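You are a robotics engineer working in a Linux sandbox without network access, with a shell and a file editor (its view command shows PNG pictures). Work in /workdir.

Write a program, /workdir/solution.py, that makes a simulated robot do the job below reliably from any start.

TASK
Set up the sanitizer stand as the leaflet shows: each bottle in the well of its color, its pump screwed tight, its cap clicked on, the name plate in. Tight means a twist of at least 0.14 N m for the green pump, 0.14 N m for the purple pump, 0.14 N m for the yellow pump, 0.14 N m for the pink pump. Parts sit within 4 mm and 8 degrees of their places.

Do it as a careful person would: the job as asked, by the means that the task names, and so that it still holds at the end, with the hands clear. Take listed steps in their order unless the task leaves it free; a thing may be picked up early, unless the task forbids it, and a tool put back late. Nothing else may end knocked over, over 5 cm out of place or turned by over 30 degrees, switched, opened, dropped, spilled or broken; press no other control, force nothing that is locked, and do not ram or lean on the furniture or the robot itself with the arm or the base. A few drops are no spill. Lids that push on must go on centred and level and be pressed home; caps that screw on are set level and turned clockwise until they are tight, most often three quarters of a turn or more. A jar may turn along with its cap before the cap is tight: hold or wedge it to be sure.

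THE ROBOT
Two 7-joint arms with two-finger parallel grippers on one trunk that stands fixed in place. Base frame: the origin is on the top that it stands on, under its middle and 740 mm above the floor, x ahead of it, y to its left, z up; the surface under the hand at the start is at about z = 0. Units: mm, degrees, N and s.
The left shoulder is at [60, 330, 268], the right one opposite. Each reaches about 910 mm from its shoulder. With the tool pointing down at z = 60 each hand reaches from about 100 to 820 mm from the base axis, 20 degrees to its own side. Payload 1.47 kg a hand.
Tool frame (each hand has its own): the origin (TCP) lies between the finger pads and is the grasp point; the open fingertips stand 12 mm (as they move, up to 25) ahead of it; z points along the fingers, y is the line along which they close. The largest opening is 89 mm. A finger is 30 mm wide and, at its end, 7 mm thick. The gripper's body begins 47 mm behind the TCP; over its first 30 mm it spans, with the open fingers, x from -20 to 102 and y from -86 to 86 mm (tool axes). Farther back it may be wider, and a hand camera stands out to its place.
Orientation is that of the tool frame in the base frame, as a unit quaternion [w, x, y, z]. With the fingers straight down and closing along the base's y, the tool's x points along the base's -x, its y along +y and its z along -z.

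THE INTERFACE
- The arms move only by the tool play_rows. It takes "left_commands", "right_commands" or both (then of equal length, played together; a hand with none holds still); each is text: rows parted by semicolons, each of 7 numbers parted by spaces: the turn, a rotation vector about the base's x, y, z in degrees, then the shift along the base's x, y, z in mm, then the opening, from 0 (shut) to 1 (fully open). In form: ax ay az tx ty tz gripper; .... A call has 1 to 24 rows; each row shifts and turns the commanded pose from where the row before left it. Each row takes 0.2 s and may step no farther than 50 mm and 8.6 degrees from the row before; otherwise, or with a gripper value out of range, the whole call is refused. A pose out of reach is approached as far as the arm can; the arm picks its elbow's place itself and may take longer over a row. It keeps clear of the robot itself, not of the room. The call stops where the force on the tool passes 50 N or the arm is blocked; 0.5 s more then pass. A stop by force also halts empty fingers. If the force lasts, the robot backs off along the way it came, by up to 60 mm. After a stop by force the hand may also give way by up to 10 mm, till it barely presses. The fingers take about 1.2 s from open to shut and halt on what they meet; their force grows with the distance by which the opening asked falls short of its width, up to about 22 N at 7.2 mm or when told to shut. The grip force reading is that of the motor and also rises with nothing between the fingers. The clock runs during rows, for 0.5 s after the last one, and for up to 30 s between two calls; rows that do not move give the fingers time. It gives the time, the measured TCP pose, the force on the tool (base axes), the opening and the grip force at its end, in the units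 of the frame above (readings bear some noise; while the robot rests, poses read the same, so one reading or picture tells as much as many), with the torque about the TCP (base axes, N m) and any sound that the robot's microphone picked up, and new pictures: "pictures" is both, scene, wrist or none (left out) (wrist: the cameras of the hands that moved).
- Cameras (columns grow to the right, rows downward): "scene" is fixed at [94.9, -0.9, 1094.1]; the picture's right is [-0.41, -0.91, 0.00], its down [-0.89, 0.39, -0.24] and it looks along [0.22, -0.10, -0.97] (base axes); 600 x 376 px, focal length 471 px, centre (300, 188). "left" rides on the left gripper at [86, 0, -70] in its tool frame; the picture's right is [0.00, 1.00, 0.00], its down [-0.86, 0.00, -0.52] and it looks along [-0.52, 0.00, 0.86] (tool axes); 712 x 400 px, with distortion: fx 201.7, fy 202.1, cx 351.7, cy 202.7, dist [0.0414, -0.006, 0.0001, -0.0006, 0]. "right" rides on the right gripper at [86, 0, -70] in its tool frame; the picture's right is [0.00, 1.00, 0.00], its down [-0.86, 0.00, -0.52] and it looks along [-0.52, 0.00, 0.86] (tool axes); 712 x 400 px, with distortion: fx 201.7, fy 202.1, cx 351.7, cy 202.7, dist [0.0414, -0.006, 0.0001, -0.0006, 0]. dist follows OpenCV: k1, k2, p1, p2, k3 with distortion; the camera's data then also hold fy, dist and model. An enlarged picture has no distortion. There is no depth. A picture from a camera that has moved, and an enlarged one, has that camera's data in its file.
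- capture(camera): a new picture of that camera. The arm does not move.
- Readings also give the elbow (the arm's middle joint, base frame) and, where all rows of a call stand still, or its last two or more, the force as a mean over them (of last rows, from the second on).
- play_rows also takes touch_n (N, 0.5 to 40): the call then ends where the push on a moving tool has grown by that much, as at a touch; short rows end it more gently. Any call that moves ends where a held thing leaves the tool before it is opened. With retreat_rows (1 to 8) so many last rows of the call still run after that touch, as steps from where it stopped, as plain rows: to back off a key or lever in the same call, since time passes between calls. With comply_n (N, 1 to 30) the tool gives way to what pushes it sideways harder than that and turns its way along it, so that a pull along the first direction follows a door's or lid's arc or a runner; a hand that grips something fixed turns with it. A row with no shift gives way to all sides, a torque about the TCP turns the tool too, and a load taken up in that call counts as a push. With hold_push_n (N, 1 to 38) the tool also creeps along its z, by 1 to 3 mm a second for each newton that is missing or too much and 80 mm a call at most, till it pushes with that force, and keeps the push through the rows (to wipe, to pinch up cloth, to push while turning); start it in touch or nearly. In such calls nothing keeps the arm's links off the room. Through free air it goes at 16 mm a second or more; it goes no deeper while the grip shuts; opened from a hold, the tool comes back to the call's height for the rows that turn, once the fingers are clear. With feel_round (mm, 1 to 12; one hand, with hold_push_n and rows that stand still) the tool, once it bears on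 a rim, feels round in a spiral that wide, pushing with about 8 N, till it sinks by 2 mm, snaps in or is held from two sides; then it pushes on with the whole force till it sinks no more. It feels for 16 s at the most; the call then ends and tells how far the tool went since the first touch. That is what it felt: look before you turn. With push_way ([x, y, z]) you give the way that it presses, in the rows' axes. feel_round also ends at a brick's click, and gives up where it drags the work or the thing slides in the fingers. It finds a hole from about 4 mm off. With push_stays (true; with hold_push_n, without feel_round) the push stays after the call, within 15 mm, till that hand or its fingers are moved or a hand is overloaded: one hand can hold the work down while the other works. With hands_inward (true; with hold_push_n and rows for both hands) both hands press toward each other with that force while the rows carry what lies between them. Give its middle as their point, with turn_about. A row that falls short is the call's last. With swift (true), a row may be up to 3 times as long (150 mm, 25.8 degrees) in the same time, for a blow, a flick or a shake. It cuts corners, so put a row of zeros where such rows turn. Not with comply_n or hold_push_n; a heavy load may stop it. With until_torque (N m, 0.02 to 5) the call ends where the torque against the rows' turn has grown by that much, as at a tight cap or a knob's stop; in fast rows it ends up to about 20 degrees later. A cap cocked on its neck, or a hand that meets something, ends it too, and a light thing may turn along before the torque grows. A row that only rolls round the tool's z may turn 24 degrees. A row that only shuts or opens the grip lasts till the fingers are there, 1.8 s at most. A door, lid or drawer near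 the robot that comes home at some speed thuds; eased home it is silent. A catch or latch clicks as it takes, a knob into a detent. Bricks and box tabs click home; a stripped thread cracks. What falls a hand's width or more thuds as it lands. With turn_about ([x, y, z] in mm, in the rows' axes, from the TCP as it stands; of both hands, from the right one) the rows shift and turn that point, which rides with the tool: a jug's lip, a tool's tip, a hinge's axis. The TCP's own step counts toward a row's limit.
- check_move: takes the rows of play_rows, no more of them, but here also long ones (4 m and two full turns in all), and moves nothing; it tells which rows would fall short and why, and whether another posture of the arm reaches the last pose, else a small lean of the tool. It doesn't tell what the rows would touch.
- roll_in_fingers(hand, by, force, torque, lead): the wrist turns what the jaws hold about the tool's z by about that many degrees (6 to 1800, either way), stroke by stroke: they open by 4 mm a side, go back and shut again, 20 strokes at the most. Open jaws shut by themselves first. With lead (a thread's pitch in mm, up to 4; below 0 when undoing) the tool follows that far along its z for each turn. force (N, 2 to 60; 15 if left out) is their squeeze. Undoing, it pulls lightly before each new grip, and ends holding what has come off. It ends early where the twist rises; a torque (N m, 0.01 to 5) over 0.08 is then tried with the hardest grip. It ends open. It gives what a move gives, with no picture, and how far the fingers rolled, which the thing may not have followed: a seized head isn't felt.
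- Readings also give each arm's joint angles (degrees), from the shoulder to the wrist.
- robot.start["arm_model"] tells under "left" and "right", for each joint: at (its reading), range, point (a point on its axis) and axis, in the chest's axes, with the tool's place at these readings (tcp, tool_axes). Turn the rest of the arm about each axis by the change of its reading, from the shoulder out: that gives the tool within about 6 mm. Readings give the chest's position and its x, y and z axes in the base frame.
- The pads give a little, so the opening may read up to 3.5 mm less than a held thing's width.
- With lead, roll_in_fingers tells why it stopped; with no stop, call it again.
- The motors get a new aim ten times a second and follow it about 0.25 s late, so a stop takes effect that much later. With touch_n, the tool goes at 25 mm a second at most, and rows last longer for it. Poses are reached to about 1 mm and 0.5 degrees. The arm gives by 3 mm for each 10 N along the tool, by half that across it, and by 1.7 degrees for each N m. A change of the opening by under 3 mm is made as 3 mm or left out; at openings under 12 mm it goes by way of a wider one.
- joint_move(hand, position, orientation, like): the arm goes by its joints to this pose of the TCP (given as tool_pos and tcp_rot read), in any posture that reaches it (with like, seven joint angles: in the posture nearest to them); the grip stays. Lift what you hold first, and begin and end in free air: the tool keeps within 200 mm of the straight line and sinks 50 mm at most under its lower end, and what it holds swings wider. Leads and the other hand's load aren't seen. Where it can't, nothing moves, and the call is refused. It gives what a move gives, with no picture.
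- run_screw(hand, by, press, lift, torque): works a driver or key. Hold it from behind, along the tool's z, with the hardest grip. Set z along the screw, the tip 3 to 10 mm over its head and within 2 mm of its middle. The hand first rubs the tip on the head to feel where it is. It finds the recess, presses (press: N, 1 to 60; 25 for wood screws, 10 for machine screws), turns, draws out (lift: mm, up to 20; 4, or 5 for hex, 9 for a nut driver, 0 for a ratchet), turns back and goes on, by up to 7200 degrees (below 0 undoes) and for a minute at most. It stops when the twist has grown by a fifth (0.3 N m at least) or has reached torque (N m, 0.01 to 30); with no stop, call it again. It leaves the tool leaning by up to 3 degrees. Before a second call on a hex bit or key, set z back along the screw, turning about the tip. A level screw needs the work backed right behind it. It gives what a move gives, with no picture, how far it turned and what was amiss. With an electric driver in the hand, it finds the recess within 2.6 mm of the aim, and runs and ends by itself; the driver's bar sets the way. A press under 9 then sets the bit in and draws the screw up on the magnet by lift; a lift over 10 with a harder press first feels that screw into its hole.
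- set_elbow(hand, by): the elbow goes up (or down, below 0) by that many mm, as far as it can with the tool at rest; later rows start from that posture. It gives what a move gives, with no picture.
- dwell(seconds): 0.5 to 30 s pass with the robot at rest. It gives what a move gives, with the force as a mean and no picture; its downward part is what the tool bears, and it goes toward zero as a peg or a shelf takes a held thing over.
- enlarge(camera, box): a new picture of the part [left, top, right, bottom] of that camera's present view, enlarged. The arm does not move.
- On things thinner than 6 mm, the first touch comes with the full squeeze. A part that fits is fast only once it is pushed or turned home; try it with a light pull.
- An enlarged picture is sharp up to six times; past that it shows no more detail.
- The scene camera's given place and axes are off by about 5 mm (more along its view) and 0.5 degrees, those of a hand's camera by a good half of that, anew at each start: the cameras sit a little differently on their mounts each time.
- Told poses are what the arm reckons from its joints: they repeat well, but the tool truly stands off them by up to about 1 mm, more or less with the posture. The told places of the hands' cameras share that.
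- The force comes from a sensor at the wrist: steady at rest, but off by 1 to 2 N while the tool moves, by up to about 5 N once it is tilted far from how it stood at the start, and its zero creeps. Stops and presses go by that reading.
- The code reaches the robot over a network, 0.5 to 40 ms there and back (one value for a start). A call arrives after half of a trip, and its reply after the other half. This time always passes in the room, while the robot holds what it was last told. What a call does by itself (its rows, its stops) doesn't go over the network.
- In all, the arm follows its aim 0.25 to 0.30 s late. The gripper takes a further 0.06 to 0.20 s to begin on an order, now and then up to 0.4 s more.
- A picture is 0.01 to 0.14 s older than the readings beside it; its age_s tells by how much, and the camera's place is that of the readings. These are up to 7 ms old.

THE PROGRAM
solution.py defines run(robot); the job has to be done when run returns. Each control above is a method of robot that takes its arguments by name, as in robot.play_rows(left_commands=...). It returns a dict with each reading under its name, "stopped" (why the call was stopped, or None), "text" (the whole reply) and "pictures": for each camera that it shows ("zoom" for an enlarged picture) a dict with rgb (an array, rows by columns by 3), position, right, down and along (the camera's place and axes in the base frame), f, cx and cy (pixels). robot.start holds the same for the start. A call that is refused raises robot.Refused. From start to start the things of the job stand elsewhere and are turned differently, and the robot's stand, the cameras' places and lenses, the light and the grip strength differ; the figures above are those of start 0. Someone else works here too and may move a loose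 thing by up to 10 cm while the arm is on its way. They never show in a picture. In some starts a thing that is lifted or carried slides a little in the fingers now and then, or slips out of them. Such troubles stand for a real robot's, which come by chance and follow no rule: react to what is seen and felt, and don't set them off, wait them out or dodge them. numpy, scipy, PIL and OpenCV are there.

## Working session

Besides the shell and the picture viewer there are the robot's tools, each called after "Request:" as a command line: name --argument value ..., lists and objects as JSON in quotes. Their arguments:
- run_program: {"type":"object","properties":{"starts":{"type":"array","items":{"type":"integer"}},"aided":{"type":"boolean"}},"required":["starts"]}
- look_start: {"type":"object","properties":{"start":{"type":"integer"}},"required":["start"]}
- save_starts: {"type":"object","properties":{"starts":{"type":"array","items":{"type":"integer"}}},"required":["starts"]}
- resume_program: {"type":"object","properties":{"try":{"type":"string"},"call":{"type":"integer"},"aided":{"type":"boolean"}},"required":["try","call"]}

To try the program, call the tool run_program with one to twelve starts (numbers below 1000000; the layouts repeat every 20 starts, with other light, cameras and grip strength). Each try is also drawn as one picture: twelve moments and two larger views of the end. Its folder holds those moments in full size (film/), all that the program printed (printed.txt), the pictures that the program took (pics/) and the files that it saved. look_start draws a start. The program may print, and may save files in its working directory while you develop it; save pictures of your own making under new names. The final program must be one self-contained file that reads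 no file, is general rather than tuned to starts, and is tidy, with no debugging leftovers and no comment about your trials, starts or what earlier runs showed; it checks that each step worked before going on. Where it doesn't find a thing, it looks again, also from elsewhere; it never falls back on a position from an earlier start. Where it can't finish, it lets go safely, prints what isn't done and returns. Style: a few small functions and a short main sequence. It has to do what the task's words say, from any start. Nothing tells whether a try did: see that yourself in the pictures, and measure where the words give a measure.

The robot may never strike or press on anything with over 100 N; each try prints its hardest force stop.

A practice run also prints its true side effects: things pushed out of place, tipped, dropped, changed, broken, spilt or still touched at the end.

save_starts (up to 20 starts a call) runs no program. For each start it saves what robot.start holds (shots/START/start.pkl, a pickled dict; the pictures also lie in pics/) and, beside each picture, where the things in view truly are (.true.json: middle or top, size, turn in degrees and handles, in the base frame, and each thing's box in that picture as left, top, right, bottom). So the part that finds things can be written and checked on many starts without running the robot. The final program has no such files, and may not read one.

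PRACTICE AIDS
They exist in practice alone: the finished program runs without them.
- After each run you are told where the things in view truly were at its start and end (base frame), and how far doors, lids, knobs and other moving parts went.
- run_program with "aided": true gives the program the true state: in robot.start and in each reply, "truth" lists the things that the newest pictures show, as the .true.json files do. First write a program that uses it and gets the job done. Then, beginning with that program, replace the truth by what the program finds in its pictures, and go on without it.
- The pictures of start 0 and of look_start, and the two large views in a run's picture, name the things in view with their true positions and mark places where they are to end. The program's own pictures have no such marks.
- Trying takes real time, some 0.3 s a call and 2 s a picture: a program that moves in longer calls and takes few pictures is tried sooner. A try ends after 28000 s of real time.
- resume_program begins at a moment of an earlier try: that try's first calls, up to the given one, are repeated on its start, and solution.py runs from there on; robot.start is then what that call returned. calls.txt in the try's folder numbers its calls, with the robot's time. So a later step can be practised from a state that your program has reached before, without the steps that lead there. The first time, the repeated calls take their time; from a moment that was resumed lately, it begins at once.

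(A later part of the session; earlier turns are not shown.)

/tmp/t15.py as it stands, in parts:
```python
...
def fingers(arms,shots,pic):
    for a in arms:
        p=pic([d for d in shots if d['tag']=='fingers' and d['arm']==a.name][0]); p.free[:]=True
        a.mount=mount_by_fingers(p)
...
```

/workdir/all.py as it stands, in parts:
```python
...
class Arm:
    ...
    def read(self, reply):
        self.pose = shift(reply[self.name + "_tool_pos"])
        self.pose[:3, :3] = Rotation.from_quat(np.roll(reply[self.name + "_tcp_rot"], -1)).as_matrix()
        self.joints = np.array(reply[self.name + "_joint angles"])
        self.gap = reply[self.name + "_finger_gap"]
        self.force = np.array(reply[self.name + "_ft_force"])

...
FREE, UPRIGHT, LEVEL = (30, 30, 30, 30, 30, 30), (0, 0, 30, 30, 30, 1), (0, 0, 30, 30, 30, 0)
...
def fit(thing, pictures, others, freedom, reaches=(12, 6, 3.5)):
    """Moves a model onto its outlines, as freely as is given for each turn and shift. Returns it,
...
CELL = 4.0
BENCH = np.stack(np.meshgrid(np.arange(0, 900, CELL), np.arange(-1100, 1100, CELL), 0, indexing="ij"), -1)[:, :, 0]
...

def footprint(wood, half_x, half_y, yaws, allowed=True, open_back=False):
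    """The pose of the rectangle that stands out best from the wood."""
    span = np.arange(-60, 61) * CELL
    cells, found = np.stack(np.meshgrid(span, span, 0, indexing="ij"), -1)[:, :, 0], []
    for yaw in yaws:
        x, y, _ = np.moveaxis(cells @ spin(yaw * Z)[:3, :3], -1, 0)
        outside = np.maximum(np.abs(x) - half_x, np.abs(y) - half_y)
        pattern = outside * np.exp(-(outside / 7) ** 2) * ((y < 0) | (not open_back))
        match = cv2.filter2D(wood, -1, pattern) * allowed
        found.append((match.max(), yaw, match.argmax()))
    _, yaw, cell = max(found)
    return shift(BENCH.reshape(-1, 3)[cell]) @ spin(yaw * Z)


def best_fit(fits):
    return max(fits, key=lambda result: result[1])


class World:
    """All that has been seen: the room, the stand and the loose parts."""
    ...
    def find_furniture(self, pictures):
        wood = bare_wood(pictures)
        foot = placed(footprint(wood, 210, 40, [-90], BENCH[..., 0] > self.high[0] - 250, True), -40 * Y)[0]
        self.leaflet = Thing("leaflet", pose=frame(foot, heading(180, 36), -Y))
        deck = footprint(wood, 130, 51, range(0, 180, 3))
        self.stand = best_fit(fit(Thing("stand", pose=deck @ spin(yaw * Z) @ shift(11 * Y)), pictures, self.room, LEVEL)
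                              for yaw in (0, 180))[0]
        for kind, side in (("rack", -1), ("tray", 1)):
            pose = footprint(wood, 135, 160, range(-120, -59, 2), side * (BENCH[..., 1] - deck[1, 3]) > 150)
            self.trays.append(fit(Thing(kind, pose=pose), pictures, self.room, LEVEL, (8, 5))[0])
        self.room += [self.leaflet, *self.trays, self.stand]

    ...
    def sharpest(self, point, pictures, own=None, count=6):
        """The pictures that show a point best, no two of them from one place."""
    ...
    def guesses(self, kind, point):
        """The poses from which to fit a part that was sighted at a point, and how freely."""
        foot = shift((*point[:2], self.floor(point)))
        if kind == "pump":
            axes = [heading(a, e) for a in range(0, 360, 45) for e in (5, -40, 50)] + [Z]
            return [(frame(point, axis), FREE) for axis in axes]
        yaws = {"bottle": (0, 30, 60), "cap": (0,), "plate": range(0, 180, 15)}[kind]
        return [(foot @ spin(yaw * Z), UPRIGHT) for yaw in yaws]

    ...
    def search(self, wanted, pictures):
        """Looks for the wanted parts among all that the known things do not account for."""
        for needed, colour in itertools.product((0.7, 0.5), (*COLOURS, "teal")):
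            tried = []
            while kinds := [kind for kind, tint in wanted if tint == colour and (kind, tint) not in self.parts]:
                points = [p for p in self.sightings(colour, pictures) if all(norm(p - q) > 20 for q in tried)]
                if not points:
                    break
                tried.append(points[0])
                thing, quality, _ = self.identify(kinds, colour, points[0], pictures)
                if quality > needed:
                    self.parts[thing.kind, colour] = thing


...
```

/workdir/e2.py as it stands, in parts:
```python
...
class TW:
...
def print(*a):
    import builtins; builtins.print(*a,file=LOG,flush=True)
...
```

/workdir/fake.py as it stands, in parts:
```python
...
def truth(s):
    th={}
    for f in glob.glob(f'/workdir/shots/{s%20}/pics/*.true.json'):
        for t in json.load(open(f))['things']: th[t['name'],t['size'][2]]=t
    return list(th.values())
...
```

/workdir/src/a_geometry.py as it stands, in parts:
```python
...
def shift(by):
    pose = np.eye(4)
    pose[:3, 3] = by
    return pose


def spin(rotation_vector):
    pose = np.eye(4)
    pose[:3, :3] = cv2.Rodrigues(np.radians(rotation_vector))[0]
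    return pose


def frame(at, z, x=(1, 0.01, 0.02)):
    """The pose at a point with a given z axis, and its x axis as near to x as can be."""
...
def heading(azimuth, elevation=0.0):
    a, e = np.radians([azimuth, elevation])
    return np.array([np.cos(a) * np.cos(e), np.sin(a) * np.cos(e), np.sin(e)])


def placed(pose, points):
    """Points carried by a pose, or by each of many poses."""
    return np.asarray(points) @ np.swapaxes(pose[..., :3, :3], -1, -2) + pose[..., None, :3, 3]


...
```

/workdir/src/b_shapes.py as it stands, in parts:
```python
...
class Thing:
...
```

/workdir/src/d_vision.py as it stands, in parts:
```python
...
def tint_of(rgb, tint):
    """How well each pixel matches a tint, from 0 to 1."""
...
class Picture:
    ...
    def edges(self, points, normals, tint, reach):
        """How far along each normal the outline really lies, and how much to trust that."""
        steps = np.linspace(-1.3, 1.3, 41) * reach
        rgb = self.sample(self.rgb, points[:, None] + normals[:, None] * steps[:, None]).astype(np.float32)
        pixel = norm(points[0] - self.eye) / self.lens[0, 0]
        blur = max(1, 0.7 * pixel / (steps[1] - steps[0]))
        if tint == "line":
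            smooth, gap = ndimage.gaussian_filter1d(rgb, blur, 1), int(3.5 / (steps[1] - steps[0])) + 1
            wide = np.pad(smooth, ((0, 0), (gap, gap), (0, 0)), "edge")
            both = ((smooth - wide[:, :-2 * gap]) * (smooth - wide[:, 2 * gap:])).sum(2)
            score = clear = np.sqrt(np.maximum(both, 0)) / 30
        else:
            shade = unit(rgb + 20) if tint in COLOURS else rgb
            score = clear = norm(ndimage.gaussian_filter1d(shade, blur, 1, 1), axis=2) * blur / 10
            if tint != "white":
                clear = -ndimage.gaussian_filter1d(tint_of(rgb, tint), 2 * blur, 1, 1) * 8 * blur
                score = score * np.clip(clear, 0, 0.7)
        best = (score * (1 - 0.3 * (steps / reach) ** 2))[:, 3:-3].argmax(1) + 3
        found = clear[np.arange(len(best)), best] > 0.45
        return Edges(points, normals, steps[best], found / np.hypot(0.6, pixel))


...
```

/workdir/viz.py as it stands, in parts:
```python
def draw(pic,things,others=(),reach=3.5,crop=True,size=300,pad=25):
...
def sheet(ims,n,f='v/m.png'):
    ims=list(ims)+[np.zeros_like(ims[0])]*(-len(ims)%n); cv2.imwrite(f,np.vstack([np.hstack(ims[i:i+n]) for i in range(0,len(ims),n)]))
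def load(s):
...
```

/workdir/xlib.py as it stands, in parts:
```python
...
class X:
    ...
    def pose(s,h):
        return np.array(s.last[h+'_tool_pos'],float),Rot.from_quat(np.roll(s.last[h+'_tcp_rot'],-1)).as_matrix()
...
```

```bash
cd /workdir && cat src/e_motion.py e2.py e3.py hd.py viz.py /tmp/t15.py
```

```text
# ---------------------------------------------------------------- moving

ELBOW_PLAY = 4.5
Plan = namedtuple("Plan", "cost choice knots rises tightness")


class Setback(Exception):
    """A step that did not work and may be tried again."""


class Mover:
    """Moves the arms so that they keep clear of each other and of all that the world holds."""

    def __init__(self, robot, world):
        self.robot, self.world = robot, world
        self.arms = [Arm(name, robot.start) for name in ("left", "right")]
        self.opening = {arm: 1.0 for arm in self.arms}
        self.rng = np.random.default_rng(0)

    def other(self, arm):
        return self.arms[arm is self.arms[0]]

    def call(self, control, **arguments):
        try:
            reply = getattr(self.robot, control)(**arguments)
        except self.robot.Refused as refusal:
            raise Setback(f"{control} was refused: {refusal}") from None
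        for arm in self.arms:
            arm.read(reply)
        return reply

    def room(self, arm, joints, with_hand=True):
        """For each posture, how far the arm is from coming too near to anything."""
        other = self.other(arm)
        robot = np.vstack([MAST] + [b[0] for b in other.balls(other.joints[None])])
        robot = robot[robot[:, 3] > 6]
        upper, fore, hand = arm.balls(joints)
        things = self.world.obstacles(arm.held, other.held)
        links, bulk = np.concatenate([upper[:, 5:], fore], 1), hand[:, hand[0, :, 3] > 6]
        gaps = [clearance(things, links, 70) - 12, ball_gap(links, robot) - 25, ball_gap(bulk, robot) - 25,
                ball_gap(bulk, upper) - 8, ball_gap(fore[:, -12:], upper) - 10,
                ball_gap(bulk, fore[:, :-13]) - 5]
        if with_hand:
            gaps.append(clearance(things, hand, 70) - 15)
        return np.min(gaps, 0)

    def propose(self, arm, goals, daring):
        """Ways to the goals: four knots each, and how far the elbow rises at each knot."""
        count, here = len(goals), arm.coordinates(arm.pose[None])
        way = arm.coordinates(goals) - here
        way[:, 5] = way[:, 5] % 360 - 360 * (np.arange(count) % 2)
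        knots = here + way[:, None] * np.linspace(0, 1, 4)[:, None]
        bold = daring * self.rng.uniform(0, 1, (count, 1, 1))
        detour = self.rng.normal(0, [90, 35, 60, 20, 20, 30], (count, 2, 6))
        detour[:, :, 2] = np.abs(detour[:, :1, 2]) * 1.5
        knots[:, 1:3] += bold * detour
        rises = self.rng.choice([-110, -60, -30, -12, 12, 30, 60, 110], (count, 4))
        return knots, rises * (self.rng.uniform(0, 1, (count, 4)) < 0.55 * np.sqrt(daring))

    def rehearse(self, arm, knots, rises):
        """The postures along each way, and the least freedom to move that they leave."""
        joints, ease, passed = np.tile(arm.joints, (len(knots), 1)), np.full(len(knots), 40.0), []
        slack = max(0, 1 - arm.follow(joints[:1], arm.pose[None])[1][0])
        steps = int(np.abs(np.diff(knots, axis=1) / [40, 7, 40, 12, 12, 16]).max()) + 1
        for knot in range(4):
            some = np.flatnonzero(rises[:, knot] * (ease > 0))
            if len(some):
                stages, sure = arm.lift_elbow(joints[some], rises[some, knot])
                ease[some[~sure]] = -1
                for stage in stages[1::2]:
                    joints[some] = stage
                    passed.append(joints.copy())
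            for point in np.linspace(knots[:, knot], knots[:, min(knot + 1, 3)], steps + 1 if knot < 3 else 1):
                live = np.flatnonzero(ease > 0)
                if len(live):
                    joints[live], now = arm.follow(joints[live], arm.poses(point[live]))
                    ease[live] = np.minimum(ease[live], now + slack)
                passed.append(joints.copy())
        return np.stack(passed, 1), ease

    def room_to_work(self, arm, joints, paths):
        """The least room that the arm has as it follows each path of tool poses."""
        room, joints = np.full(len(joints), 40.0), joints.copy()
        for step in range(paths.shape[1]):
            live = np.flatnonzero(room > 0)
            if len(live):
                joints[live], ease = arm.follow(joints[live], paths[live, step])
                room[live] = np.min([room[live], ease, self.room(arm, joints[live], step == 0)], 0)
        return room

    def plan(self, arm, paths, costs=0.0, efforts=(0, 0.3, 1, 1)):
        """The best way to the beginning of one of the paths, such that the arm can follow it."""
        paths, costs, best = np.asarray(paths), np.zeros(len(paths)) + costs, None
        floor = min(0, self.room(arm, arm.joints[None])[0] - 1)
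        for daring in efforts:
            choices = np.repeat(np.arange(len(paths)), 2 * (max(1, 200 // len(paths)) if daring else 1))
            knots, rises = self.propose(arm, paths[choices, 0], daring)
            passed, ease = self.rehearse(arm, knots, rises)
            live = np.flatnonzero(ease > 0)
            room = self.room_to_work(arm, passed[live, -1], paths[choices[live]])
            live, tight = live[room > 0], 30 / (room[room > 0] + 2)
            cost = (costs[choices[live]] + tight + 10 / (ease[live] + 2) + (rises[live] != 0).sum(1) / 4
                    + norm(np.diff(passed[live], axis=1), axis=2).sum(1) / 200)
            for rank in np.argsort(cost)[:40]:
                if best and cost[rank] > best.cost:
                    break
                i = live[rank]
                spare = self.room(arm, passed[i]).min() - floor
                if spare > 0 and not (best and cost[rank] + 4 / (spare + 2) > best.cost):
                    best = Plan(cost[rank] + 4 / (spare + 2), choices[i], knots[i], rises[i], tight[rank])
                    if spare > 15:
                        break
            if best and best.tightness < 2 + 3 * daring and costs[best.choice] < costs.min() + 1 + 3 * daring:
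                break
        return best

    def travel(self, arm, paths, costs=0.0, plan=None):
        """Takes the tool to the beginning of the best of the paths, and tells which that is."""
        for _ in range(5):
            plan = plan or self.plan(arm, paths, costs)
            if not plan:
                break
            if self.carry_out(arm, plan):
                return plan.choice
            plan = None
        raise Setback(f"the {arm.name} arm has no free way")

    def carry_out(self, arm, plan):
        """Plays a plan. Gives up where the elbow does not go as rehearsed."""
        way = []
        for knot, rise in enumerate(plan.rises):
            if rise:
                self.sweep(arm, way)
                way, expected = [], arm.lift_elbow(arm.joints[None], np.array([rise]))[0][-1]
                self.call("set_elbow", hand=arm.name, by=float(rise + np.sign(rise) * ELBOW_PLAY))
                if np.abs(arm.joints - expected).max() > 6:
                    return False
            way += list(arm.poses(np.linspace(plan.knots[knot], plan.knots[min(knot + 1, 3)], 150)))
        self.sweep(arm, way)
        return True

    def sweep(self, arm, way):
        """Plays a closely spaced way of tool poses, in the longest rows that are allowed."""
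        poses = [arm.pose]
        for pose, following in zip(way, way[1:]):
            step = inv(poses[-1]) @ following
            if norm(step[:3, 3]) > 40 or np.trace(step) < 2 + 2 * np.cos(np.radians(8.4)):
                poses.append(pose)
        steps = [difference(a, b) for a, b in zip(poses, poses[1:] + way[-1:])]
        if len(steps) > 1 or steps and norm(steps[0]) > 1:
            stopped = self.play(arm, steps)["stopped"]
            if stopped:
                raise Setback(stopped)

    def play(self, arm, steps, **options):
        for done in range(0, len(steps), 24):
            rows = [" ".join(f"{v:.3f}" for v in (*step, self.opening[arm])) for step in steps[done:done + 24]]
            reply = self.call("play_rows", **{arm.name + "_commands": "; ".join(rows)}, **options)
            if reply["stopped"]:
                break
        return reply

    def glide(self, arm, pose, pace=25.0, **options):
        """Moves the tool straight to a pose, by pace mm a row. Tells why it stopped short, if it did."""
        change = difference(arm.pose, pose)
        count = int(max(norm(change[:3]) / 7, norm(change[3:]) / pace)) + 1
        return self.play(arm, [change / count] * count, **options)["stopped"]

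    def grip(self, arm, gap):
        self.opening[arm] = min(gap / OPEN, 1)
        self.play(arm, np.zeros((2, 6)))


import pickle,time,sys; sys.path.insert(0,"/workdir")
np.set_printoptions(precision=1,suppress=True,linewidth=200)
class TW:
    def __init__(s,truth):
        import os,fake
        if 'start' in os.getcwd(): truth=fake.truth(int(os.getcwd().split('start')[1]))
        s.t=[Thing('wall',None,np.eye(4)),Thing('robot',None,np.eye(4))]; s.by={}
        st=[t for t in truth if t['name']=='sanitizer stand'][0]
        lf=[t for t in truth if 'leaflet' in t['name']]; c=lf[0]['centre'] if lf else [633,95,0]
        if not any('tray' in t['name'] and t['size'][2]>50 for t in truth): truth=truth+[dict(name='parts tray',centre=[363,c[1]-305,44],size=[270,320,88],yaw=-90,foot_top_z=[0,88])]
        s.wall=c[1]-630 if c[1]!=-78 else -685
        s.t+=[Thing('wall',None,frame((0,s.wall,0),Y)),Thing('wall',None,frame((c[0]+90,0,0),-X,Y)),Thing('wall',None,frame((-330,0,0),X,Y)),
              Thing('leaflet',None,frame((c[0]-96,c[1],0),heading(180,36),-Y))]
        for t in truth:
            n=t['name'].split(); P=shift([*t['centre'][:2],t['foot_top_z'][0]])@spin(Z*t['yaw'])
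            col={'aloe':'green','lavender':'purple','lemon':'yellow','rose':'pink'}.get(n[0],n[0]); col=col if col in COLOURS else None
            k=n[-1]
            if k=='tray' and t['size'][2]>50: k='rack'
            if k=='stand': P=P@shift([0,11,0])
            if k in('bottle','cap','plate','tray','rack','stand'): s.t.append(Thing(k,col,P)); s.by[k,col]=s.t[-1]
    def obstacles(s,*skip): return [t for t in s.t if t not in skip]
def snap(robot,m,arm,box=None):
    r=robot.capture(camera=arm.name) if box is None else robot.enlarge(camera=arm.name,box=[int(b) for b in box])
    p=dict(list(r['pictures'].values())[0]); p.update(arm=arm.name,pose=arm.pose.copy(),gap=arm.gap,box=box,truth=r.get('truth'),joints={a.name:a.joints for a in m.arms}); return p
LOG=open('log.txt','w')
def print(*a):
    import builtins; builtins.print(*a,file=LOG,flush=True)
_call=Mover.call
def call(self,control,**k):
    arm=[a for a in self.arms if k.get('hand')==a.name or a.name+'_commands' in k]
    if not arm: return _call(self,control,**k)
    arm=arm[0]; q0=arm.joints.copy(); t0=getattr(self,'t',0)
    r=_call(self,control,**k); self.t=r['t']
    if control=='joint_move': print('  jm',arm.name,q0,'->',np.array(k['like']),'err',arm.joints-k['like'],'dt %.1f'%(r['t']-t0),'max %.0f'%np.abs(arm.joints-q0).max(),r['stopped'] or '')
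    return r
Mover.call=call
def extra(r): return ' | '.join(l for l in r['text'].split('\n') if not l.startswith(('chest','left_','right_')))
def views(target,distance,tilts=(-22,0,20,35,-55,-70)):
    out=[]
    sight=heading(180,68)
    for yaw in range(0,360,30):
        for tilt in tilts:
            pose=frame((0,0,0),-Z,heading(yaw))@spin(-Y*tilt)
            out.append(shift(target)@pose@shift(-CAMERA[:3,3]-sight*distance))
    return np.array(out)
def run(robot):
    T0=time.time(); tr=robot.start['truth']; w=TW(tr); m=Mover(robot,w); shots=[]
    def snap(arm,tag,box=None):
        r=robot.capture(camera=arm.name) if box is None else robot.enlarge(camera=arm.name,box=[int(b) for b in box])
        p=dict(list(r['pictures'].values())[0]); p.update(tag=tag,arm=arm.name,box=box,truth=r.get('truth'),state={a.name:(a.joints,a.gap,a.pose) for a in m.arms}); shots.append(p)
    def zoom(arm,tag,point,span):
        q=placed(inv(arm.pose@CAMERA),point)[0]; uv=q[:2]/q[2]*202+[352,203]; h=np.clip(span/2*202/q[2],34,200)*np.array([1.78,1]); uv=np.clip(uv,h,[712,400]-h)
        snap(arm,tag,[*(uv-h),*(uv+h)])
    def go(arm,poses,costs=0.):
        t0=time.time()
        try: plan=m.plan(arm,np.array(poses)[:,None],costs); t1=time.time(); i=m.travel(arm,np.array(poses)[:,None],costs,plan)
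        except Setback as e: print(e); return False
        print(arm.name,i,poses[i][:3,3],arm.joints,plan and plan.rises,difference(poses[i],arm.pose),'%.1f %.1f t %.0f'%(t1-t0,time.time()-t1,getattr(m,'t',0))); return True
    def park(arm):
        A=[(a,y) for a in(60,40,20,0,-20) for y in range(0,360,45)]
        go(arm,[frame(arm.points[0]+heading(a*arm.side)*320+100*Z,-Z,heading(y)) for a,y in A],[-a/20 for a,y in A])
    for arm in m.arms: snap(arm,'start'); snap(arm,'start',[178,0,534,200]); snap(arm,'fingers',[232,215,472,350])
    park(m.arms[0])
    st=w.by['stand',None].pose[:3,3]
    for arm in m.arms[::-1]:
        for y in np.arange(w.wall+150,w.wall+1200,195)[::arm.side]:
            if (y<st[1])!=(arm.side<0): continue
            A=[(x,a) for x in(400,360,440) for a in(0,-25,25)]
            if go(arm,[frame((x,y,290),-Z,heading(a)) for x,a in A],[abs(x-400)/40+abs(a)/10 for x,a in A]):
                for b in ([178,0,534,200],[210,150,494,310],None): snap(arm,'survey',b)
        for az in (0,120,240):
            V=views(st+20*Z,270,(0,20)); d=unit((V@CAMERA)[:,:3,3]-st)
            if go(arm,V,angle(d,heading(az,55))/15): zoom(arm,'stand',st+20*Z,220); snap(arm,'fingers',[232,215,472,350])
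        import fake
        for t in fake.truth(int(__import__('os').getcwd().split('start')[1])):
            if t['name'].endswith('pump' if arm.side<0 else 'plate'):
                c=np.array(t['centre']); V=views(c,270); E=(V@CAMERA)[:,:3,3]; d=unit(E-c)
                pts=c+WAYS[::3]*25*[1,1,.3]; cost=np.array([hidden(e,pts,[o for o in w.t if o.kind in('rack','stand','bottle','leaflet')]).mean()*10 for e in E])
                for k in range(2):
                    if go(arm,V,cost): zoom(arm,t['name'],c,160)
                    cost=cost+np.maximum(0,60-angle(d,(arm.pose@CAMERA)[:3,3]-c))/10
        if arm.side<0: park(arm)
    pickle.dump((robot.start,shots),open('shots.pkl','wb')); print('total',time.time()-T0)
import sys; sys.path.insert(0,"/workdir")
from fake import *
import dev; exec(compile(dev.source(),'/workdir/all.py','exec')); open('/workdir/all.py','w').write(dev.source()); exec(open('/workdir/viz.py').read()); np.set_printoptions(precision=2,suppress=True,linewidth=200)
_s=open('/workdir/e2.py').read(); exec(_s[_s.index('class TW'):_s.index('def snap')])
S=[0,2,4,5,8,9,13,14,16,17,19]
def draw(pic,things,others=(),reach=3.5,crop=True,size=300,pad=25):
    im=pic.rgb[:,:,::-1].copy(); im[~pic.free]=im[~pic.free]*.6+np.array([80,0,0])
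    things=things if isinstance(things,list) else [things]
    o=np.zeros(2); k=1
    if crop:
        uv=np.vstack([pic.project(placed(t.pose,np.vstack([x.corners for x in t.pieces]))) for t in things]); c=(uv.min(0)+uv.max(0))/2; h=(uv.max(0)-uv.min(0)).max()/2+pad; k=size/2/h; o=c-h
        im=cv2.warpAffine(im,np.array([[k,0,-o[0]*k],[0,k,-o[1]*k]]),(size,size),flags=cv2.INTER_CUBIC)
    for t in things:
        e=measure(t,[pic],[x for x in others if x is not t],reach)
        for p,n,d,w in zip(*e):
            a=(pic.project(p)-o)*k*16; b=(pic.project(p+n*d)-o)*k*16
            if w>0: cv2.line(im,tuple(a.astype(int)),tuple(b.astype(int)),(0,255,255),1,cv2.LINE_AA,4)
            cv2.circle(im,tuple(a.astype(int)),14,(255,0,0) if w>0 else (0,0,255),-1,cv2.LINE_AA,4)
    return im
def sheet(ims,n,f='v/m.png'):
    ims=list(ims)+[np.zeros_like(ims[0])]*(-len(ims)%n); cv2.imwrite(f,np.vstack([np.hstack(ims[i:i+n]) for i in range(0,len(ims),n)]))
def load(s):
    f=sorted(glob.glob(f'/workdir/runs/01[0-3]_start{s}/shots.pkl'))[-1]; st,shots=pickle.load(open(f,'rb')); arms=[Arm(n,st) for n in('left','right')]
    def pic(d):
        for a in arms: a.joints,a.gap,a.pose=d['state'][a.name]
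        p=Picture(d,arms[d['arm']=='right'],arms); p.tag=d['tag']; p.box=d['box']; p.name=d['arm']; p.tool=d['state'][d['arm']][2]; return p
    th={(t['name'],t['size'][2]>50):t for t in truth(s)}
    for d in shots:
        for t in d['truth'] or []: th.setdefault((t['name'],t['size'][2]>50),t)
    return arms,shots,pic,list(th.values())
exec(open('/workdir/hd.py').read())
NAME={'aloe':'green','lavender':'purple','lemon':'yellow','rose':'pink','name':'teal'}
def fingers(arms,shots,pic):
    for a in arms:
        p=pic([d for d in shots if d['tag']=='fingers' and d['arm']==a.name][0]); p.free[:]=True
        a.mount=mount_by_fingers(p)
V='-v' in sys.argv
_id=World.identify
def ident(self,k,c,p,P):
    r=_id(self,k,c,p,P)
    if V or r[1]<.7: print('   ',c,k,p,r[0],round(r[1],2),r[2])
    return r
World.identify=ident
if __name__=='__main__':
  for s in [int(a) for a in sys.argv[1:] if a!='-v'] or S:
    arms,shots,pic,T=load(s); tw=TW(T); fingers(arms,shots,pic); P=[pic(d) for d in shots if d['tag'] in('start','survey')]; t0=time.time()
    w=World(); w.find_walls([p for p in P if p.tag=='start']); w.find_furniture(P); t1=time.time()
    print(s,w.low[1],w.high[:2],w.room[4].pose[:2,3],*[difference(tw.by[t.kind,None].pose,t.pose)[2:5] for t in w.room[5:]])
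    w.search(PARTS,P); o=[]
    for t in w.parts.values():
        if t.kind in('bottle','cap'): t.pose[2,3]=w.floor(t.pose[:3,3]); t.place(t.pose)
    calibrate(arms,[t for t in w.obstacles() if t.kind in('bottle','cap','stand')],[p for p in P if p.box],w.obstacles())
    M=pickle.load(open('mounts.pkl','rb')); print('  ',*[((a.mount-m)@[-15,0,180,1])[:3] for a,m in zip(arms,M[s])])
    C=[pic(d) for d in shots if 'pump' in d['tag']]
    for k,t in w.parts.items():
        if k[0]=='pump':
            t.place(fit(t,w.sharpest(t.pose[:3,3],P,t),w.obstacles(t),FREE)[0].pose); t2,q,n=fit(t,[p for p in C if k[1] in p.tag],w.obstacles(t),FREE); o.append('|%.2f/%d/%.1f/%d'%(q,angle(t.pose[:3,2],t2.pose[:3,2]),norm((t2.pose-t.pose)[:3,3]),angle(t2.pose[:3,2],Z))); t.place(t2.pose)
    for t in T:
        n=t['name'].split(); k=(n[-1],NAME.get(n[0],n[0]))
        if k in PARTS:
            if k not in w.parts: print('  MISSING',k,t['centre']); continue
            x=w.parts[k]; e=placed(x.pose,(x.low+x.high)/2)[0]-t['centre']; o.append('%s%.1f'%(k[0][0],norm(e)))
    print('  ',*sorted(o),'time %.1f %.1f'%(t1-t0,time.time()-t1))
    pickle.dump(([(t.kind,t.colour,t.pose) for t in w.obstacles()],w.low,w.high),open(f'/tmp/world{s}.pkl','wb'))
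```

View /workdir/start0/pics/000_scene.png

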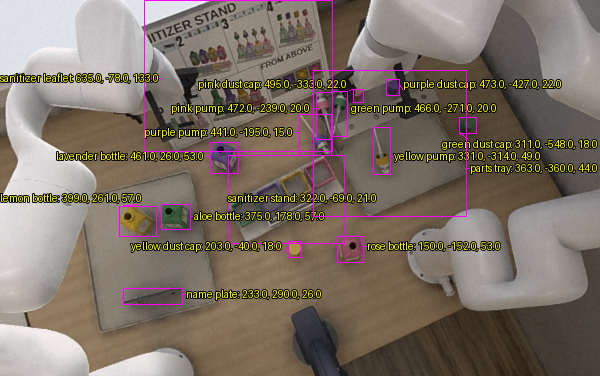

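```bash
cd /workdir; cat fake.py; cat dry.py; ls runs runs/011_start0; python3 -c "
from fake import *
for t in truth(0): print(t)
"
```

```text
# kinematic stand-in for the robot, for offline planner tests
import sys,glob,json,pickle,time; sys.path.insert(0,'/workdir')
import numpy as np
def truth(s):
    th={}
    for f in glob.glob(f'/workdir/shots/{s%20}/pics/*.true.json'):
        for t in json.load(open(f))['things']: th[t['name'],t['size'][2]]=t
    return list(th.values())
class Fake:
    class Refused(Exception): pass
    def __init__(s,n,G):
        s.G=G; s.start=pickle.load(open(f'/workdir/shots/{n}/start.pkl','rb')); s.start['truth']=truth(n); s.arms={h:G['Arm'](h,s.start) for h in('left','right')}; s.t=0; s.n=0
    def reply(s):
        r={'stopped':None,'t':s.t,'text':''}; s.n+=1
        for h,a in s.arms.items():
            r[h+'_tool_pos']=a.pose[:3,3].copy(); r[h+'_tcp_rot']=np.roll(s.G['Rotation'].from_matrix(a.pose[:3,:3]).as_quat(),1); r[h+'_joint angles']=a.joints.copy(); r[h+'_finger_gap']=a.gap; r[h+'_ft_force']=[0,0,0]; r[h+'_ft_torque']=[0,0,0]
        return r
    def play_rows(s,left_commands=None,right_commands=None,**k):
        a=s.arms['left' if left_commands else 'right']
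        for row in (left_commands or right_commands).split(';'):
            v=np.array(row.split(),float); assert np.linalg.norm(v[:3])<=8.6 or np.linalg.norm(v[3:6])<1e-6, v
            assert np.linalg.norm(v[3:6])<=50
            a.pose=s.G['moved'](a.pose,v[:6]); q,e=a.follow(a.joints[None],a.pose[None]); a.joints=q[0]; a.gap=v[6]*88.8; s.t+=.2
            if e[0]<-3: print('EASE',e,q)
        s.t+=.5; return s.reply()
    def set_elbow(s,hand,by):
        a=s.arms[hand]; a.joints=a.lift_elbow(a.joints[None],np.array([by-np.sign(by)*4.5]))[0][-1][0]; s.t+=1.2; return s.reply()
    def capture(s,camera,box=None):
        r=s.reply(); r['pictures']={camera:{}}; return r
    enlarge=capture
import sys,os; sys.path.insert(0,"/workdir")
from fake import *
for s in sys.argv[1:]:
    os.makedirs(f'/tmp/dry_start{s}',exist_ok=True); os.chdir(f'/tmp/dry_start{s}'); G={}; exec(open('/workdir/solution.py').read(),G); G['run'](Fake(int(s),G)); print(open('log.txt').read())
runs:
002_start2
003_start2
004_start3
005_start13
005_start16
006_start16
007_start9
008_start2
009_start13
009_start16
010_start13
010_start16
011_start0
011_start13
011_start14
011_start17
011_start19
011_start2
011_start4
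011_start5
011_start8
011_start9

runs/011_start0:
calls.txt
film
film.png
log.txt
pics
printed.txt
shots.pkl
solution.py
{'name': 'sanitizer stand', 'centre': [322.0, -69.0, 21.0], 'size': [260.0, 102.0, 42.0], 'yaw': -86.0, 'tilt': 0, 'foot_top_z': [0.0, 42.0], 'box': [102, -8, 335, 39]}
{'name': 'aloe bottle', 'centre': [375.0, 178.0, 57.0], 'size': [44.0, 44.0, 106.0], 'yaw': -114.0, 'tilt': 0, 'foot_top_z': [4.0, 110.0], 'box': [398, -3, 471, 56]}
{'name': 'lavender bottle', 'centre': [461.0, 26.0, 53.0], 'size': [44.0, 44.0, 106.0], 'yaw': -136.0, 'tilt': 0, 'foot_top_z': [0.0, 106.0], 'box': [281, 82, 332, 133]}
{'name': 'lemon bottle', 'centre': [399.0, 261.0, 57.0], 'size': [44.0, 44.0, 106.0], 'yaw': -147.0, 'tilt': 0, 'foot_top_z': [4.0, 110.0], 'box': [457, 6, 545, 77]}
{'name': 'rose bottle', 'centre': [150.0, -152.0, 53.0], 'size': [44.0, 44.0, 106.0], 'yaw': -12.0, 'tilt': 0, 'foot_top_z': [0.0, 106.0]}
{'name': 'name plate', 'centre': [233.0, 290.0, 26.0], 'size': [120.0, 4.0, 40.0], 'yaw': -99.0, 'tilt': 0, 'foot_top_z': [6.0, 46.0]}
{'name': 'green pump', 'centre': [466.0, -271.0, 20.0], 'size': [32.0, 32.0, 123.0], 'yaw': -127.0, 'tilt': 90, 'foot_top_z': [2.0, 38.0], 'box': [91, 63, 128, 141]}
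{'name': 'green dust cap', 'centre': [311.0, -548.0, 18.0], 'size': [31.0, 31.0, 36.0], 'yaw': 122.0, 'tilt': 0, 'foot_top_z': [0.0, 36.0]}
{'name': 'purple pump', 'centre': [441.0, -195.0, 15.0], 'size': [32.0, 32.0, 123.0], 'yaw': 99.0, 'tilt': 89, 'foot_top_z': [-8.0, 39.0], 'box': [116, 29, 187, 130]}
{'name': 'purple dust cap', 'centre': [473.0, -427.0, 22.0], 'size': [31.0, 31.0, 36.0], 'yaw': -74.0, 'tilt': 0, 'foot_top_z': [4.0, 40.0], 'box': [-28, 95, 34, 121]}
{'name': 'yellow pump', 'centre': [331.0, -314.0, 49.0], 'size': [32.0, 32.0, 123.0], 'yaw': -45.0, 'tilt': 131, 'foot_top_z': [-8.0, 106.0]}
{'name': 'yellow dust cap', 'centre': [203.0, -40.0, 18.0], 'size': [31.0, 31.0, 36.0], 'yaw': 34.0, 'tilt': 0, 'foot_top_z': [0.0, 36.0]}
{'name': 'pink pump', 'centre': [472.0, -239.0, 20.0], 'size': [32.0, 32.0, 123.0], 'yaw': -100.0, 'tilt': 90, 'foot_top_z': [-3.0, 43.0], 'box': [117, 59, 158, 150]}
{'name': 'pink dust cap', 'centre': [495.0, -333.0, 22.0], 'size': [31.0, 31.0, 36.0], 'yaw': -112.0, 'tilt': 0, 'foot_top_z': [4.0, 40.0], 'box': [54, 111, 102, 138]}
{'name': 'sanitizer leaflet', 'centre': [635.0, -78.0, 133.0], 'size': [420.0, 193.0, 265.0], 'yaw': -90.0, 'tilt': 0, 'foot_top_z': [0.0, 265.0], 'box': [-17, 148, 392, 371]}
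{'name': 'parts tray', 'centre': [363.0, -360.0, 44.0], 'size': [270.0, 320.0, 88.0], 'yaw': -90.0, 'tilt': 0, 'foot_top_z': [0.0, 88.0], 'box': [-27, -9, 169, 142]}
```

```bash
cd /workdir && cat > /tmp/t16.py <<'E'
exec(open('/tmp/t15.py').read().split("if __name__")[0])
ims=[]
for s in [0,9,4,13]:
    arms,shots,pic,T=load(s); tw=TW(T); fingers(arms,shots,pic)
    P=[pic(d) for d in shots if d['tag'] in('survey','name plate') and d['box']]
    t=Thing('plate','teal',tw.by['plate',None].pose); w=World()
    ps=w.sharpest(t.pose[:3,3]+20*Z,P,count=5)
    for p in (ps*5)[:5]: ims.append(draw(p,t,size=280,pad=40))
sheet(ims,5)
E
python3 /tmp/t16.py
```

```text
(no output)
```

View /workdir/v/m.png

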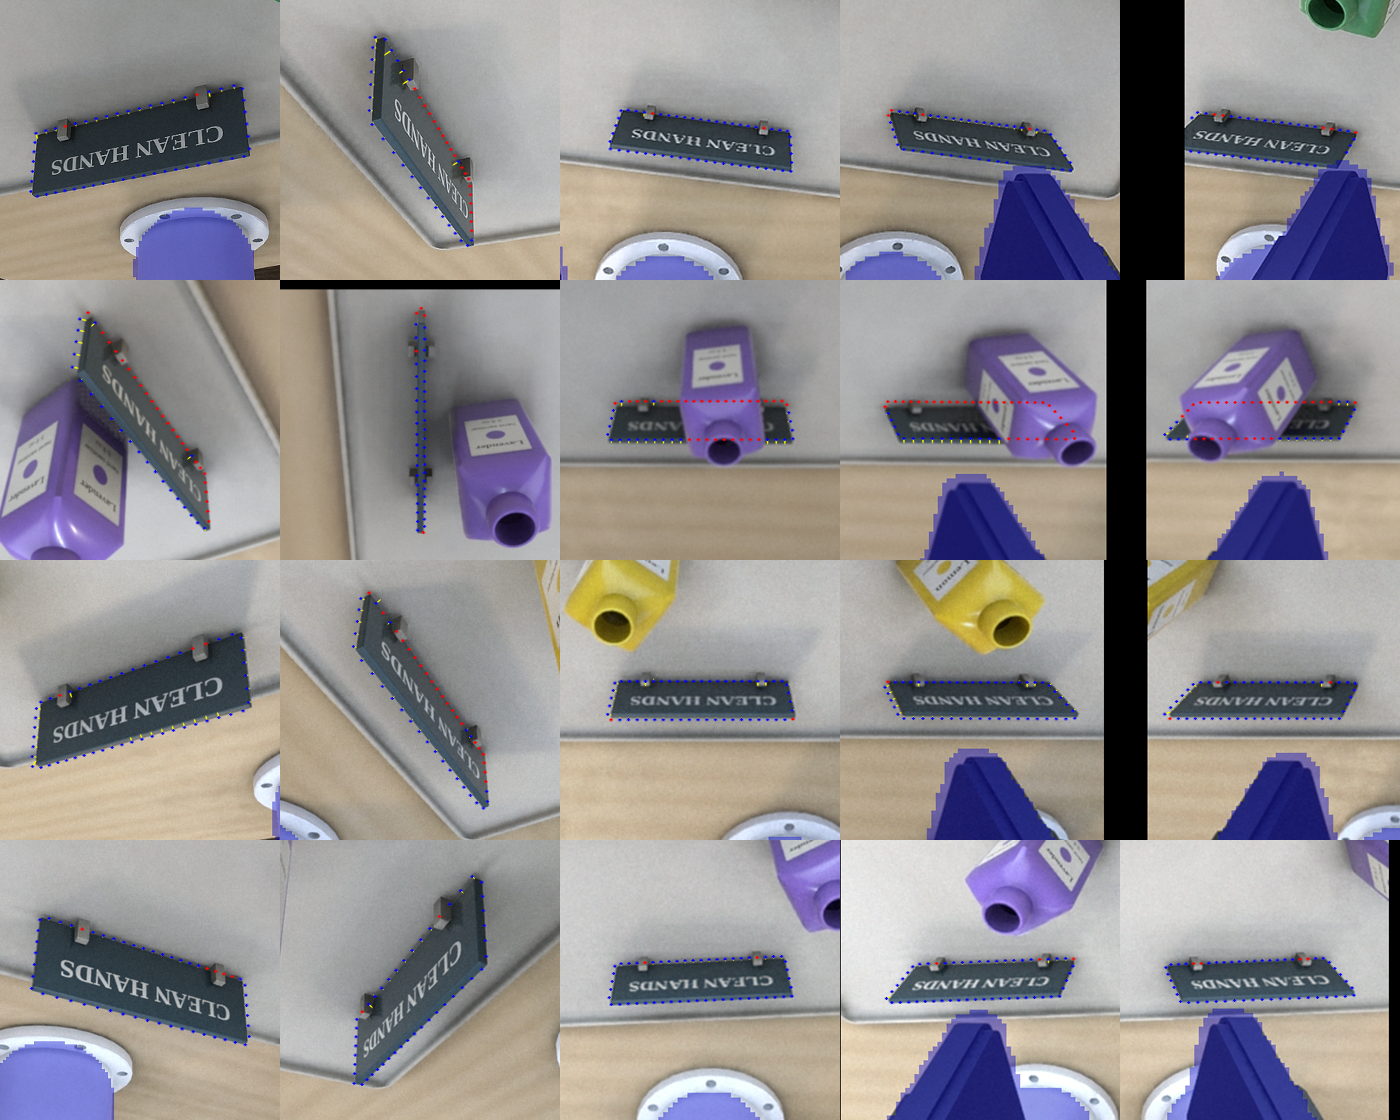

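```bash
cd /workdir && python3 - <<'E'
import re
def sub(f,a,b):
    s=open(f).read(); assert s.count(a)==1,(f,a,s.count(a)); open(f,'w').write(s.replace(a,b))
open('ed.py','w').write('''def sub(f,a,b):
    import glob
    f=f if '.' in f else glob.glob(f'/workdir/src/{f}*.py')[0]
    s=open(f).read(); assert s.count(a)==1,(f,a,s.count(a)); open(f,'w').write(s.replace(a,b))
''')
from ed import sub
sub('d_v','''            if tint != "white":
                clear = -ndimage.gaussian_filter1d(tint_of(rgb, tint), 2 * blur, 1, 1) * 8 * blur
''','''            if tint != "white":
                inside = tint_of(rgb, "dark" if tint == "teal" else tint)
                clear = -ndimage.gaussian_filter1d(inside, 2 * blur, 1, 1) * 8 * blur
''')
sub('d_w','''def footprint(wood, half_x, half_y, yaws, allowed=True, open_back=False):
    """The pose of the rectangle that stands out best from the wood."""
    span = np.arange(-60, 61) * CELL
    cells, found = np.stack(np.meshgrid(span, span, 0, indexing="ij"), -1)[:, :, 0], []
''','''def footprints(wood, half_x, half_y, yaws, allowed=True, open_back=False):
    """The poses of the rectangles that stand out best from the wood."""
    span = np.arange(-60, 61) * CELL
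    cells, matches = np.stack(np.meshgrid(span, span, 0, indexing="ij"), -1)[:, :, 0], []
''')
sub('d_w','''        match = cv2.filter2D(wood, -1, pattern) * allowed
        found.append((match.max(), yaw, match.argmax()))
    _, yaw, cell = max(found)
    return shift(BENCH.reshape(-1, 3)[cell]) @ spin(yaw * Z)
''','''        matches.append((cv2.filter2D(wood, -1, pattern) * allowed).ravel())
    matches, places = np.array(matches), BENCH.reshape(-1, 3)
    for _ in range(8):
        turn, cell = np.unravel_index(matches.argmax(), matches.shape)
        yield shift(places[cell]) @ spin(yaws[turn] * Z)
        matches[:, norm(places - places[cell], axis=1) < 25] = 0
''')
sub('d_w','''        foot = placed(footprint(wood, 210, 40, [-90], BENCH[..., 0] > self.high[0] - 250, True), -40 * Y)[0]
        self.leaflet = Thing("leaflet", pose=frame(foot, heading(180, 36), -Y))
        deck = footprint(wood, 130, 51, range(0, 180, 3))
        self.stand = best_fit(fit(Thing("stand", pose=deck @ spin(yaw * Z) @ shift(11 * Y)), pictures, self.room, LEVEL)
                              for yaw in (0, 180))[0]
        for kind, side in (("rack", -1), ("tray", 1)):
            pose = footprint(wood, 135, 160, range(-120, -59, 2), side * (BENCH[..., 1] - deck[1, 3]) > 150)
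            self.trays.append(fit(Thing(kind, pose=pose), pictures, self.room, LEVEL, (8, 5))[0])
''','''        foot = next(footprints(wood, 210, 40, [-90], BENCH[..., 0] > self.high[0] - 250, True))
        self.leaflet = Thing("leaflet", pose=frame(placed(foot, -40 * Y)[0], heading(180, 36), -Y))
        stands = [Thing("stand", pose=deck @ spin(yaw * Z) @ shift(11 * Y))
                  for deck in footprints(wood, 130, 51, range(0, 180, 3)) for yaw in (0, 180)]
        self.stand = best_fit(fit(stand, pictures, self.room, LEVEL) for stand in stands)[0]
        for kind, side in (("rack", -1), ("tray", 1)):
            beside = side * (BENCH[..., 1] - self.stand.pose[1, 3]) > 150
            pose = next(footprints(wood, 135, 160, range(-120, -59, 2), beside))
            self.trays.append(fit(Thing(kind, pose=pose), pictures, self.room, LEVEL, (8, 5))[0])
''')
sub('d_w','''        return [(foot @ spin(yaw * Z), UPRIGHT) for yaw in yaws]''','''        offsets = (-35, 0, 35) if kind == "plate" else (0,)
        return [(foot @ spin(yaw * Z) @ shift(offset * X), UPRIGHT) for yaw in yaws for offset in offsets]''')
sub('d_w','(0.7, 0.5)','(0.6, 0.5)')
E
sed -i 's/r\[1\]<.7/r[1]<.6 or c=="teal"/' /tmp/t15.py; python3 /tmp/t15.py
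```

```text
0 -676.0 [744. 572.] [540. -76.] [ 0.4   1.62 -0.36] [0.17 0.28 1.08] [ 0.52 -1.8  -1.  ]
    teal ['plate'] [229.34 274.79  28.  ] teal plate 0.88 221
   [-0.09  0.05 -0.13] [-0.06  0.02  0.29]
   b0.6 b0.6 b0.7 b0.9 c0.9 c0.9 c1.0 c1.3 p0.9 p1.0 p1.2 p2.3 p2.6 |0.83/0/0.9/91 |0.83/1/1.2/88 |0.83/3/1.5/130 |0.86/0/0.5/91 time 2.5 7.8
2 -528.0 [744. 716.] [536.  96.] [-0.21  1.43 -1.22] [-0.24 -1.55  1.86] [-0.38 -1.12 -0.01]
    teal ['plate'] [220.01 418.51  24.  ] teal plate 0.67 255
   [-0.09 -0.17  0.45] [-0.34 -0.49  0.69]
   b0.6 b0.6 b0.7 b0.9 c0.7 c0.8 c0.9 c1.0 p0.8 p1.2 p1.3 p2.0 p3.6 |0.85/1/0.5/86 |0.86/1/0.7/87 |0.90/0/0.8/88 |0.90/0/1.0/67 time 2.4 6.6
4 -524.0 [744. 724.] [540.  92.] [ 0.51  2.24 -0.58] [-0.25  0.98 -0.22] [-0.05  0.23 -1.63]
    teal ['plate'] [346.33 155.32  40.  ] teal plate 0.44 112
    teal ['plate'] [123.22 308.04  20.  ] teal plate 0.16 20
    teal ['plate'] [ 115.99 -314.65   12.  ] teal plate 0.22 46
    teal ['plate'] [ 96.15 285.46  12.  ] teal plate 0.23 52
    teal ['plate'] [244.09 389.61  12.  ] teal plate 0.77 285
   [-0.01  0.19  0.19] [-0.04  0.16 -0.15]
   b0.7 b0.7 b0.8 b0.9 c0.5 c0.6 c0.6 c0.8 p0.7 p1.4 p1.5 p1.8 p2.8 |0.87/0/1.1/107 |0.87/3/0.4/89 |0.89/0/0.5/78 |0.89/0/2.4/89 time 2.4 10.4
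5 -576.0 [696. 664.] [488.  44.] [ 0.04  2.31 -3.09] [-0.28 -0.73  3.32] [0.18 0.56 0.48]
    teal ['plate'] [304.09 102.57  16.  ] teal plate 0.46 138
    teal ['plate'] [187.11 406.75  32.  ] teal plate 0.79 185
   [-0.15 -0.62  0.23] [-0.01  0.3  -0.06]
   b0.6 b1.1 b1.1 b1.2 c0.5 c0.6 c0.6 c0.6 p1.4 p1.7 p1.8 p2.2 p2.5 |0.83/2/0.9/108 |0.83/4/1.3/90 |0.85/0/0.6/88 |0.87/0/0.3/97 time 2.2 7.0
8 -528.0 [744. 716.] [540.  96.] [-0.06  2.42 -2.46] [-0.05  0.62  2.46] [-0.12  0.54 -0.42]
    teal ['plate'] [114.22 313.33  16.  ] teal plate 0.2 39
    teal ['plate'] [230.23 416.63  24.  ] teal plate 0.72 271
   [ 0.18 -0.09  0.06] [ 0.11 -0.02 -0.3 ]
   b0.6 b0.9 b0.9 b0.9 c0.6 c0.6 c0.6 c0.8 p0.6 p0.8 p1.6 p1.9 p1.9 |0.82/1/0.7/34 |0.84/1/0.5/88 |0.85/1/0.9/106 |0.89/0/0.6/88 time 2.8 9.8
9 -828.0 [756. 420.] [ 536. -208.] [ 0.34  1.99 -3.7 ] [-0.55 -3.08  1.36] [ 0.74 -1.95 -0.67]
    teal ['plate'] [ 352.56 -126.84   40.  ] teal plate 0.37 124
    teal ['plate'] [253.9  137.23  36.  ] teal plate 0.62 106
   [-0.45  0.09 -0.03] [-0.87  0.38 -0.39]
   b0.8 b0.9 b1.1 b1.4 c1.5 c1.8 c1.8 c2.7 p2.4 p2.5 p2.5 p3.5 p4.8 |0.81/0/3.2/87 |0.81/1/5.8/87 |0.83/0/1.5/88 |0.88/1/1.3/92 time 2.5 8.0
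13 -576.0 [740. 664.] [536.  44.] [0.08 2.33 0.43] [-0.15 -1.34  2.06] [ 0.42  0.58 -0.13]
    teal ['plate'] [229.98 314.79  28.  ] teal plate 0.76 274
   [ 0.06 -0.08  0.29] [-0.31  0.12  0.93]
   b0.6 b0.7 b0.8 b1.0 c0.5 c0.6 c0.6 c0.8 p0.9 p1.6 p1.6 p2.4 p3.1 |0.69/6/1.8/88 |0.82/0/0.8/86 |0.84/0/0.5/136 |0.91/0/0.5/90 time 2.4 7.2
14 -576.0 [748. 672.] [536.  44.] [ 0.33  2.29 -0.2 ] [ 0.08 -0.89  3.07] [ 0.18 -1.33  0.25]
    teal ['plate'] [49.96 -5.56 52.  ] teal plate 0.28 172
    teal ['plate'] [ 108.16 -336.32   12.  ] teal plate 0.35 11
    teal ['plate'] [247.27 341.25  32.  ] teal plate 0.81 271
   [-0.43 -0.19 -0.1 ] [-0.17 -0.03 -0.2 ]
   b0.6 b0.6 b0.7 b0.8 c0.7 c0.9 c1.0 c1.0 p0.6 p1.0 p1.7 p1.8 p3.0 |0.78/2/0.3/85 |0.80/0/0.8/92 |0.86/0/0.8/88 |0.90/0/0.8/89 time 2.2 7.1
16 -480.0 [696. 764.] [488. 144.] [ 0.56  0.62 -0.44] [-0.   -2.27  2.74] [ 0.37 -1.76  0.13]
    teal ['plate'] [157.11 492.37   8.  ] teal plate 0.73 229
   [-0.   -0.22 -0.04] [ 0.36 -0.22  0.13]
   b0.6 b0.7 b0.7 b0.9 c0.8 c0.9 c1.4 c1.6 p1.0 p1.2 p1.4 p1.5 p4.5 |0.84/0/3.1/91 |0.88/1/0.9/88 |0.90/1/1.5/87 |0.91/1/1.2/91 time 2.2 8.4
17 -684.0 [696. 572.] [488. -56.] [-0.05 -0.2  -0.72] [-0.26  0.77  3.45] [ 0.57 -0.46  1.47]
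    green ['bottle'] [ 73.55 247.46   4.  ] green bottle 0.47 199
    teal ['plate'] [214.3 218.7  48. ] teal plate 0.81 231
   [ 0.34 -0.73  0.35] [ 0.34 -0.21 -0.18]
   b1.2 b1.3 b1.6 b1.9 c0.5 c0.6 c0.6 c1.6 p0.9 p1.3 p1.3 p1.3 p2.7 |0.74/1/1.0/3 |0.88/0/0.7/91 |0.88/1/1.5/134 |0.93/0/1.1/84 time 2.7 7.8
19 -628.0 [744. 612.] [540.  -4.] [ 0.1   1.87 -2.74] [-0.08  1.89  1.18] [-0.25  0.12 -0.76]
    teal ['plate'] [238.35 285.07   4.  ] teal plate 0.46 236
    teal ['plate'] [257.14 267.46  36.  ] teal plate 0.89 236
   [ 0.38  0.32 -0.53] [-0.13  0.61 -0.64]
   b0.5 b0.5 b1.0 b1.1 c0.5 c1.0 c1.0 c1.3 p1.0 p2.0 p2.3 p2.3 p2.4 |0.85/1/0.3/90 |0.85/1/2.7/107 |0.86/0/0.7/90 |0.93/0/0.4/107 time 2.5 9.0
```

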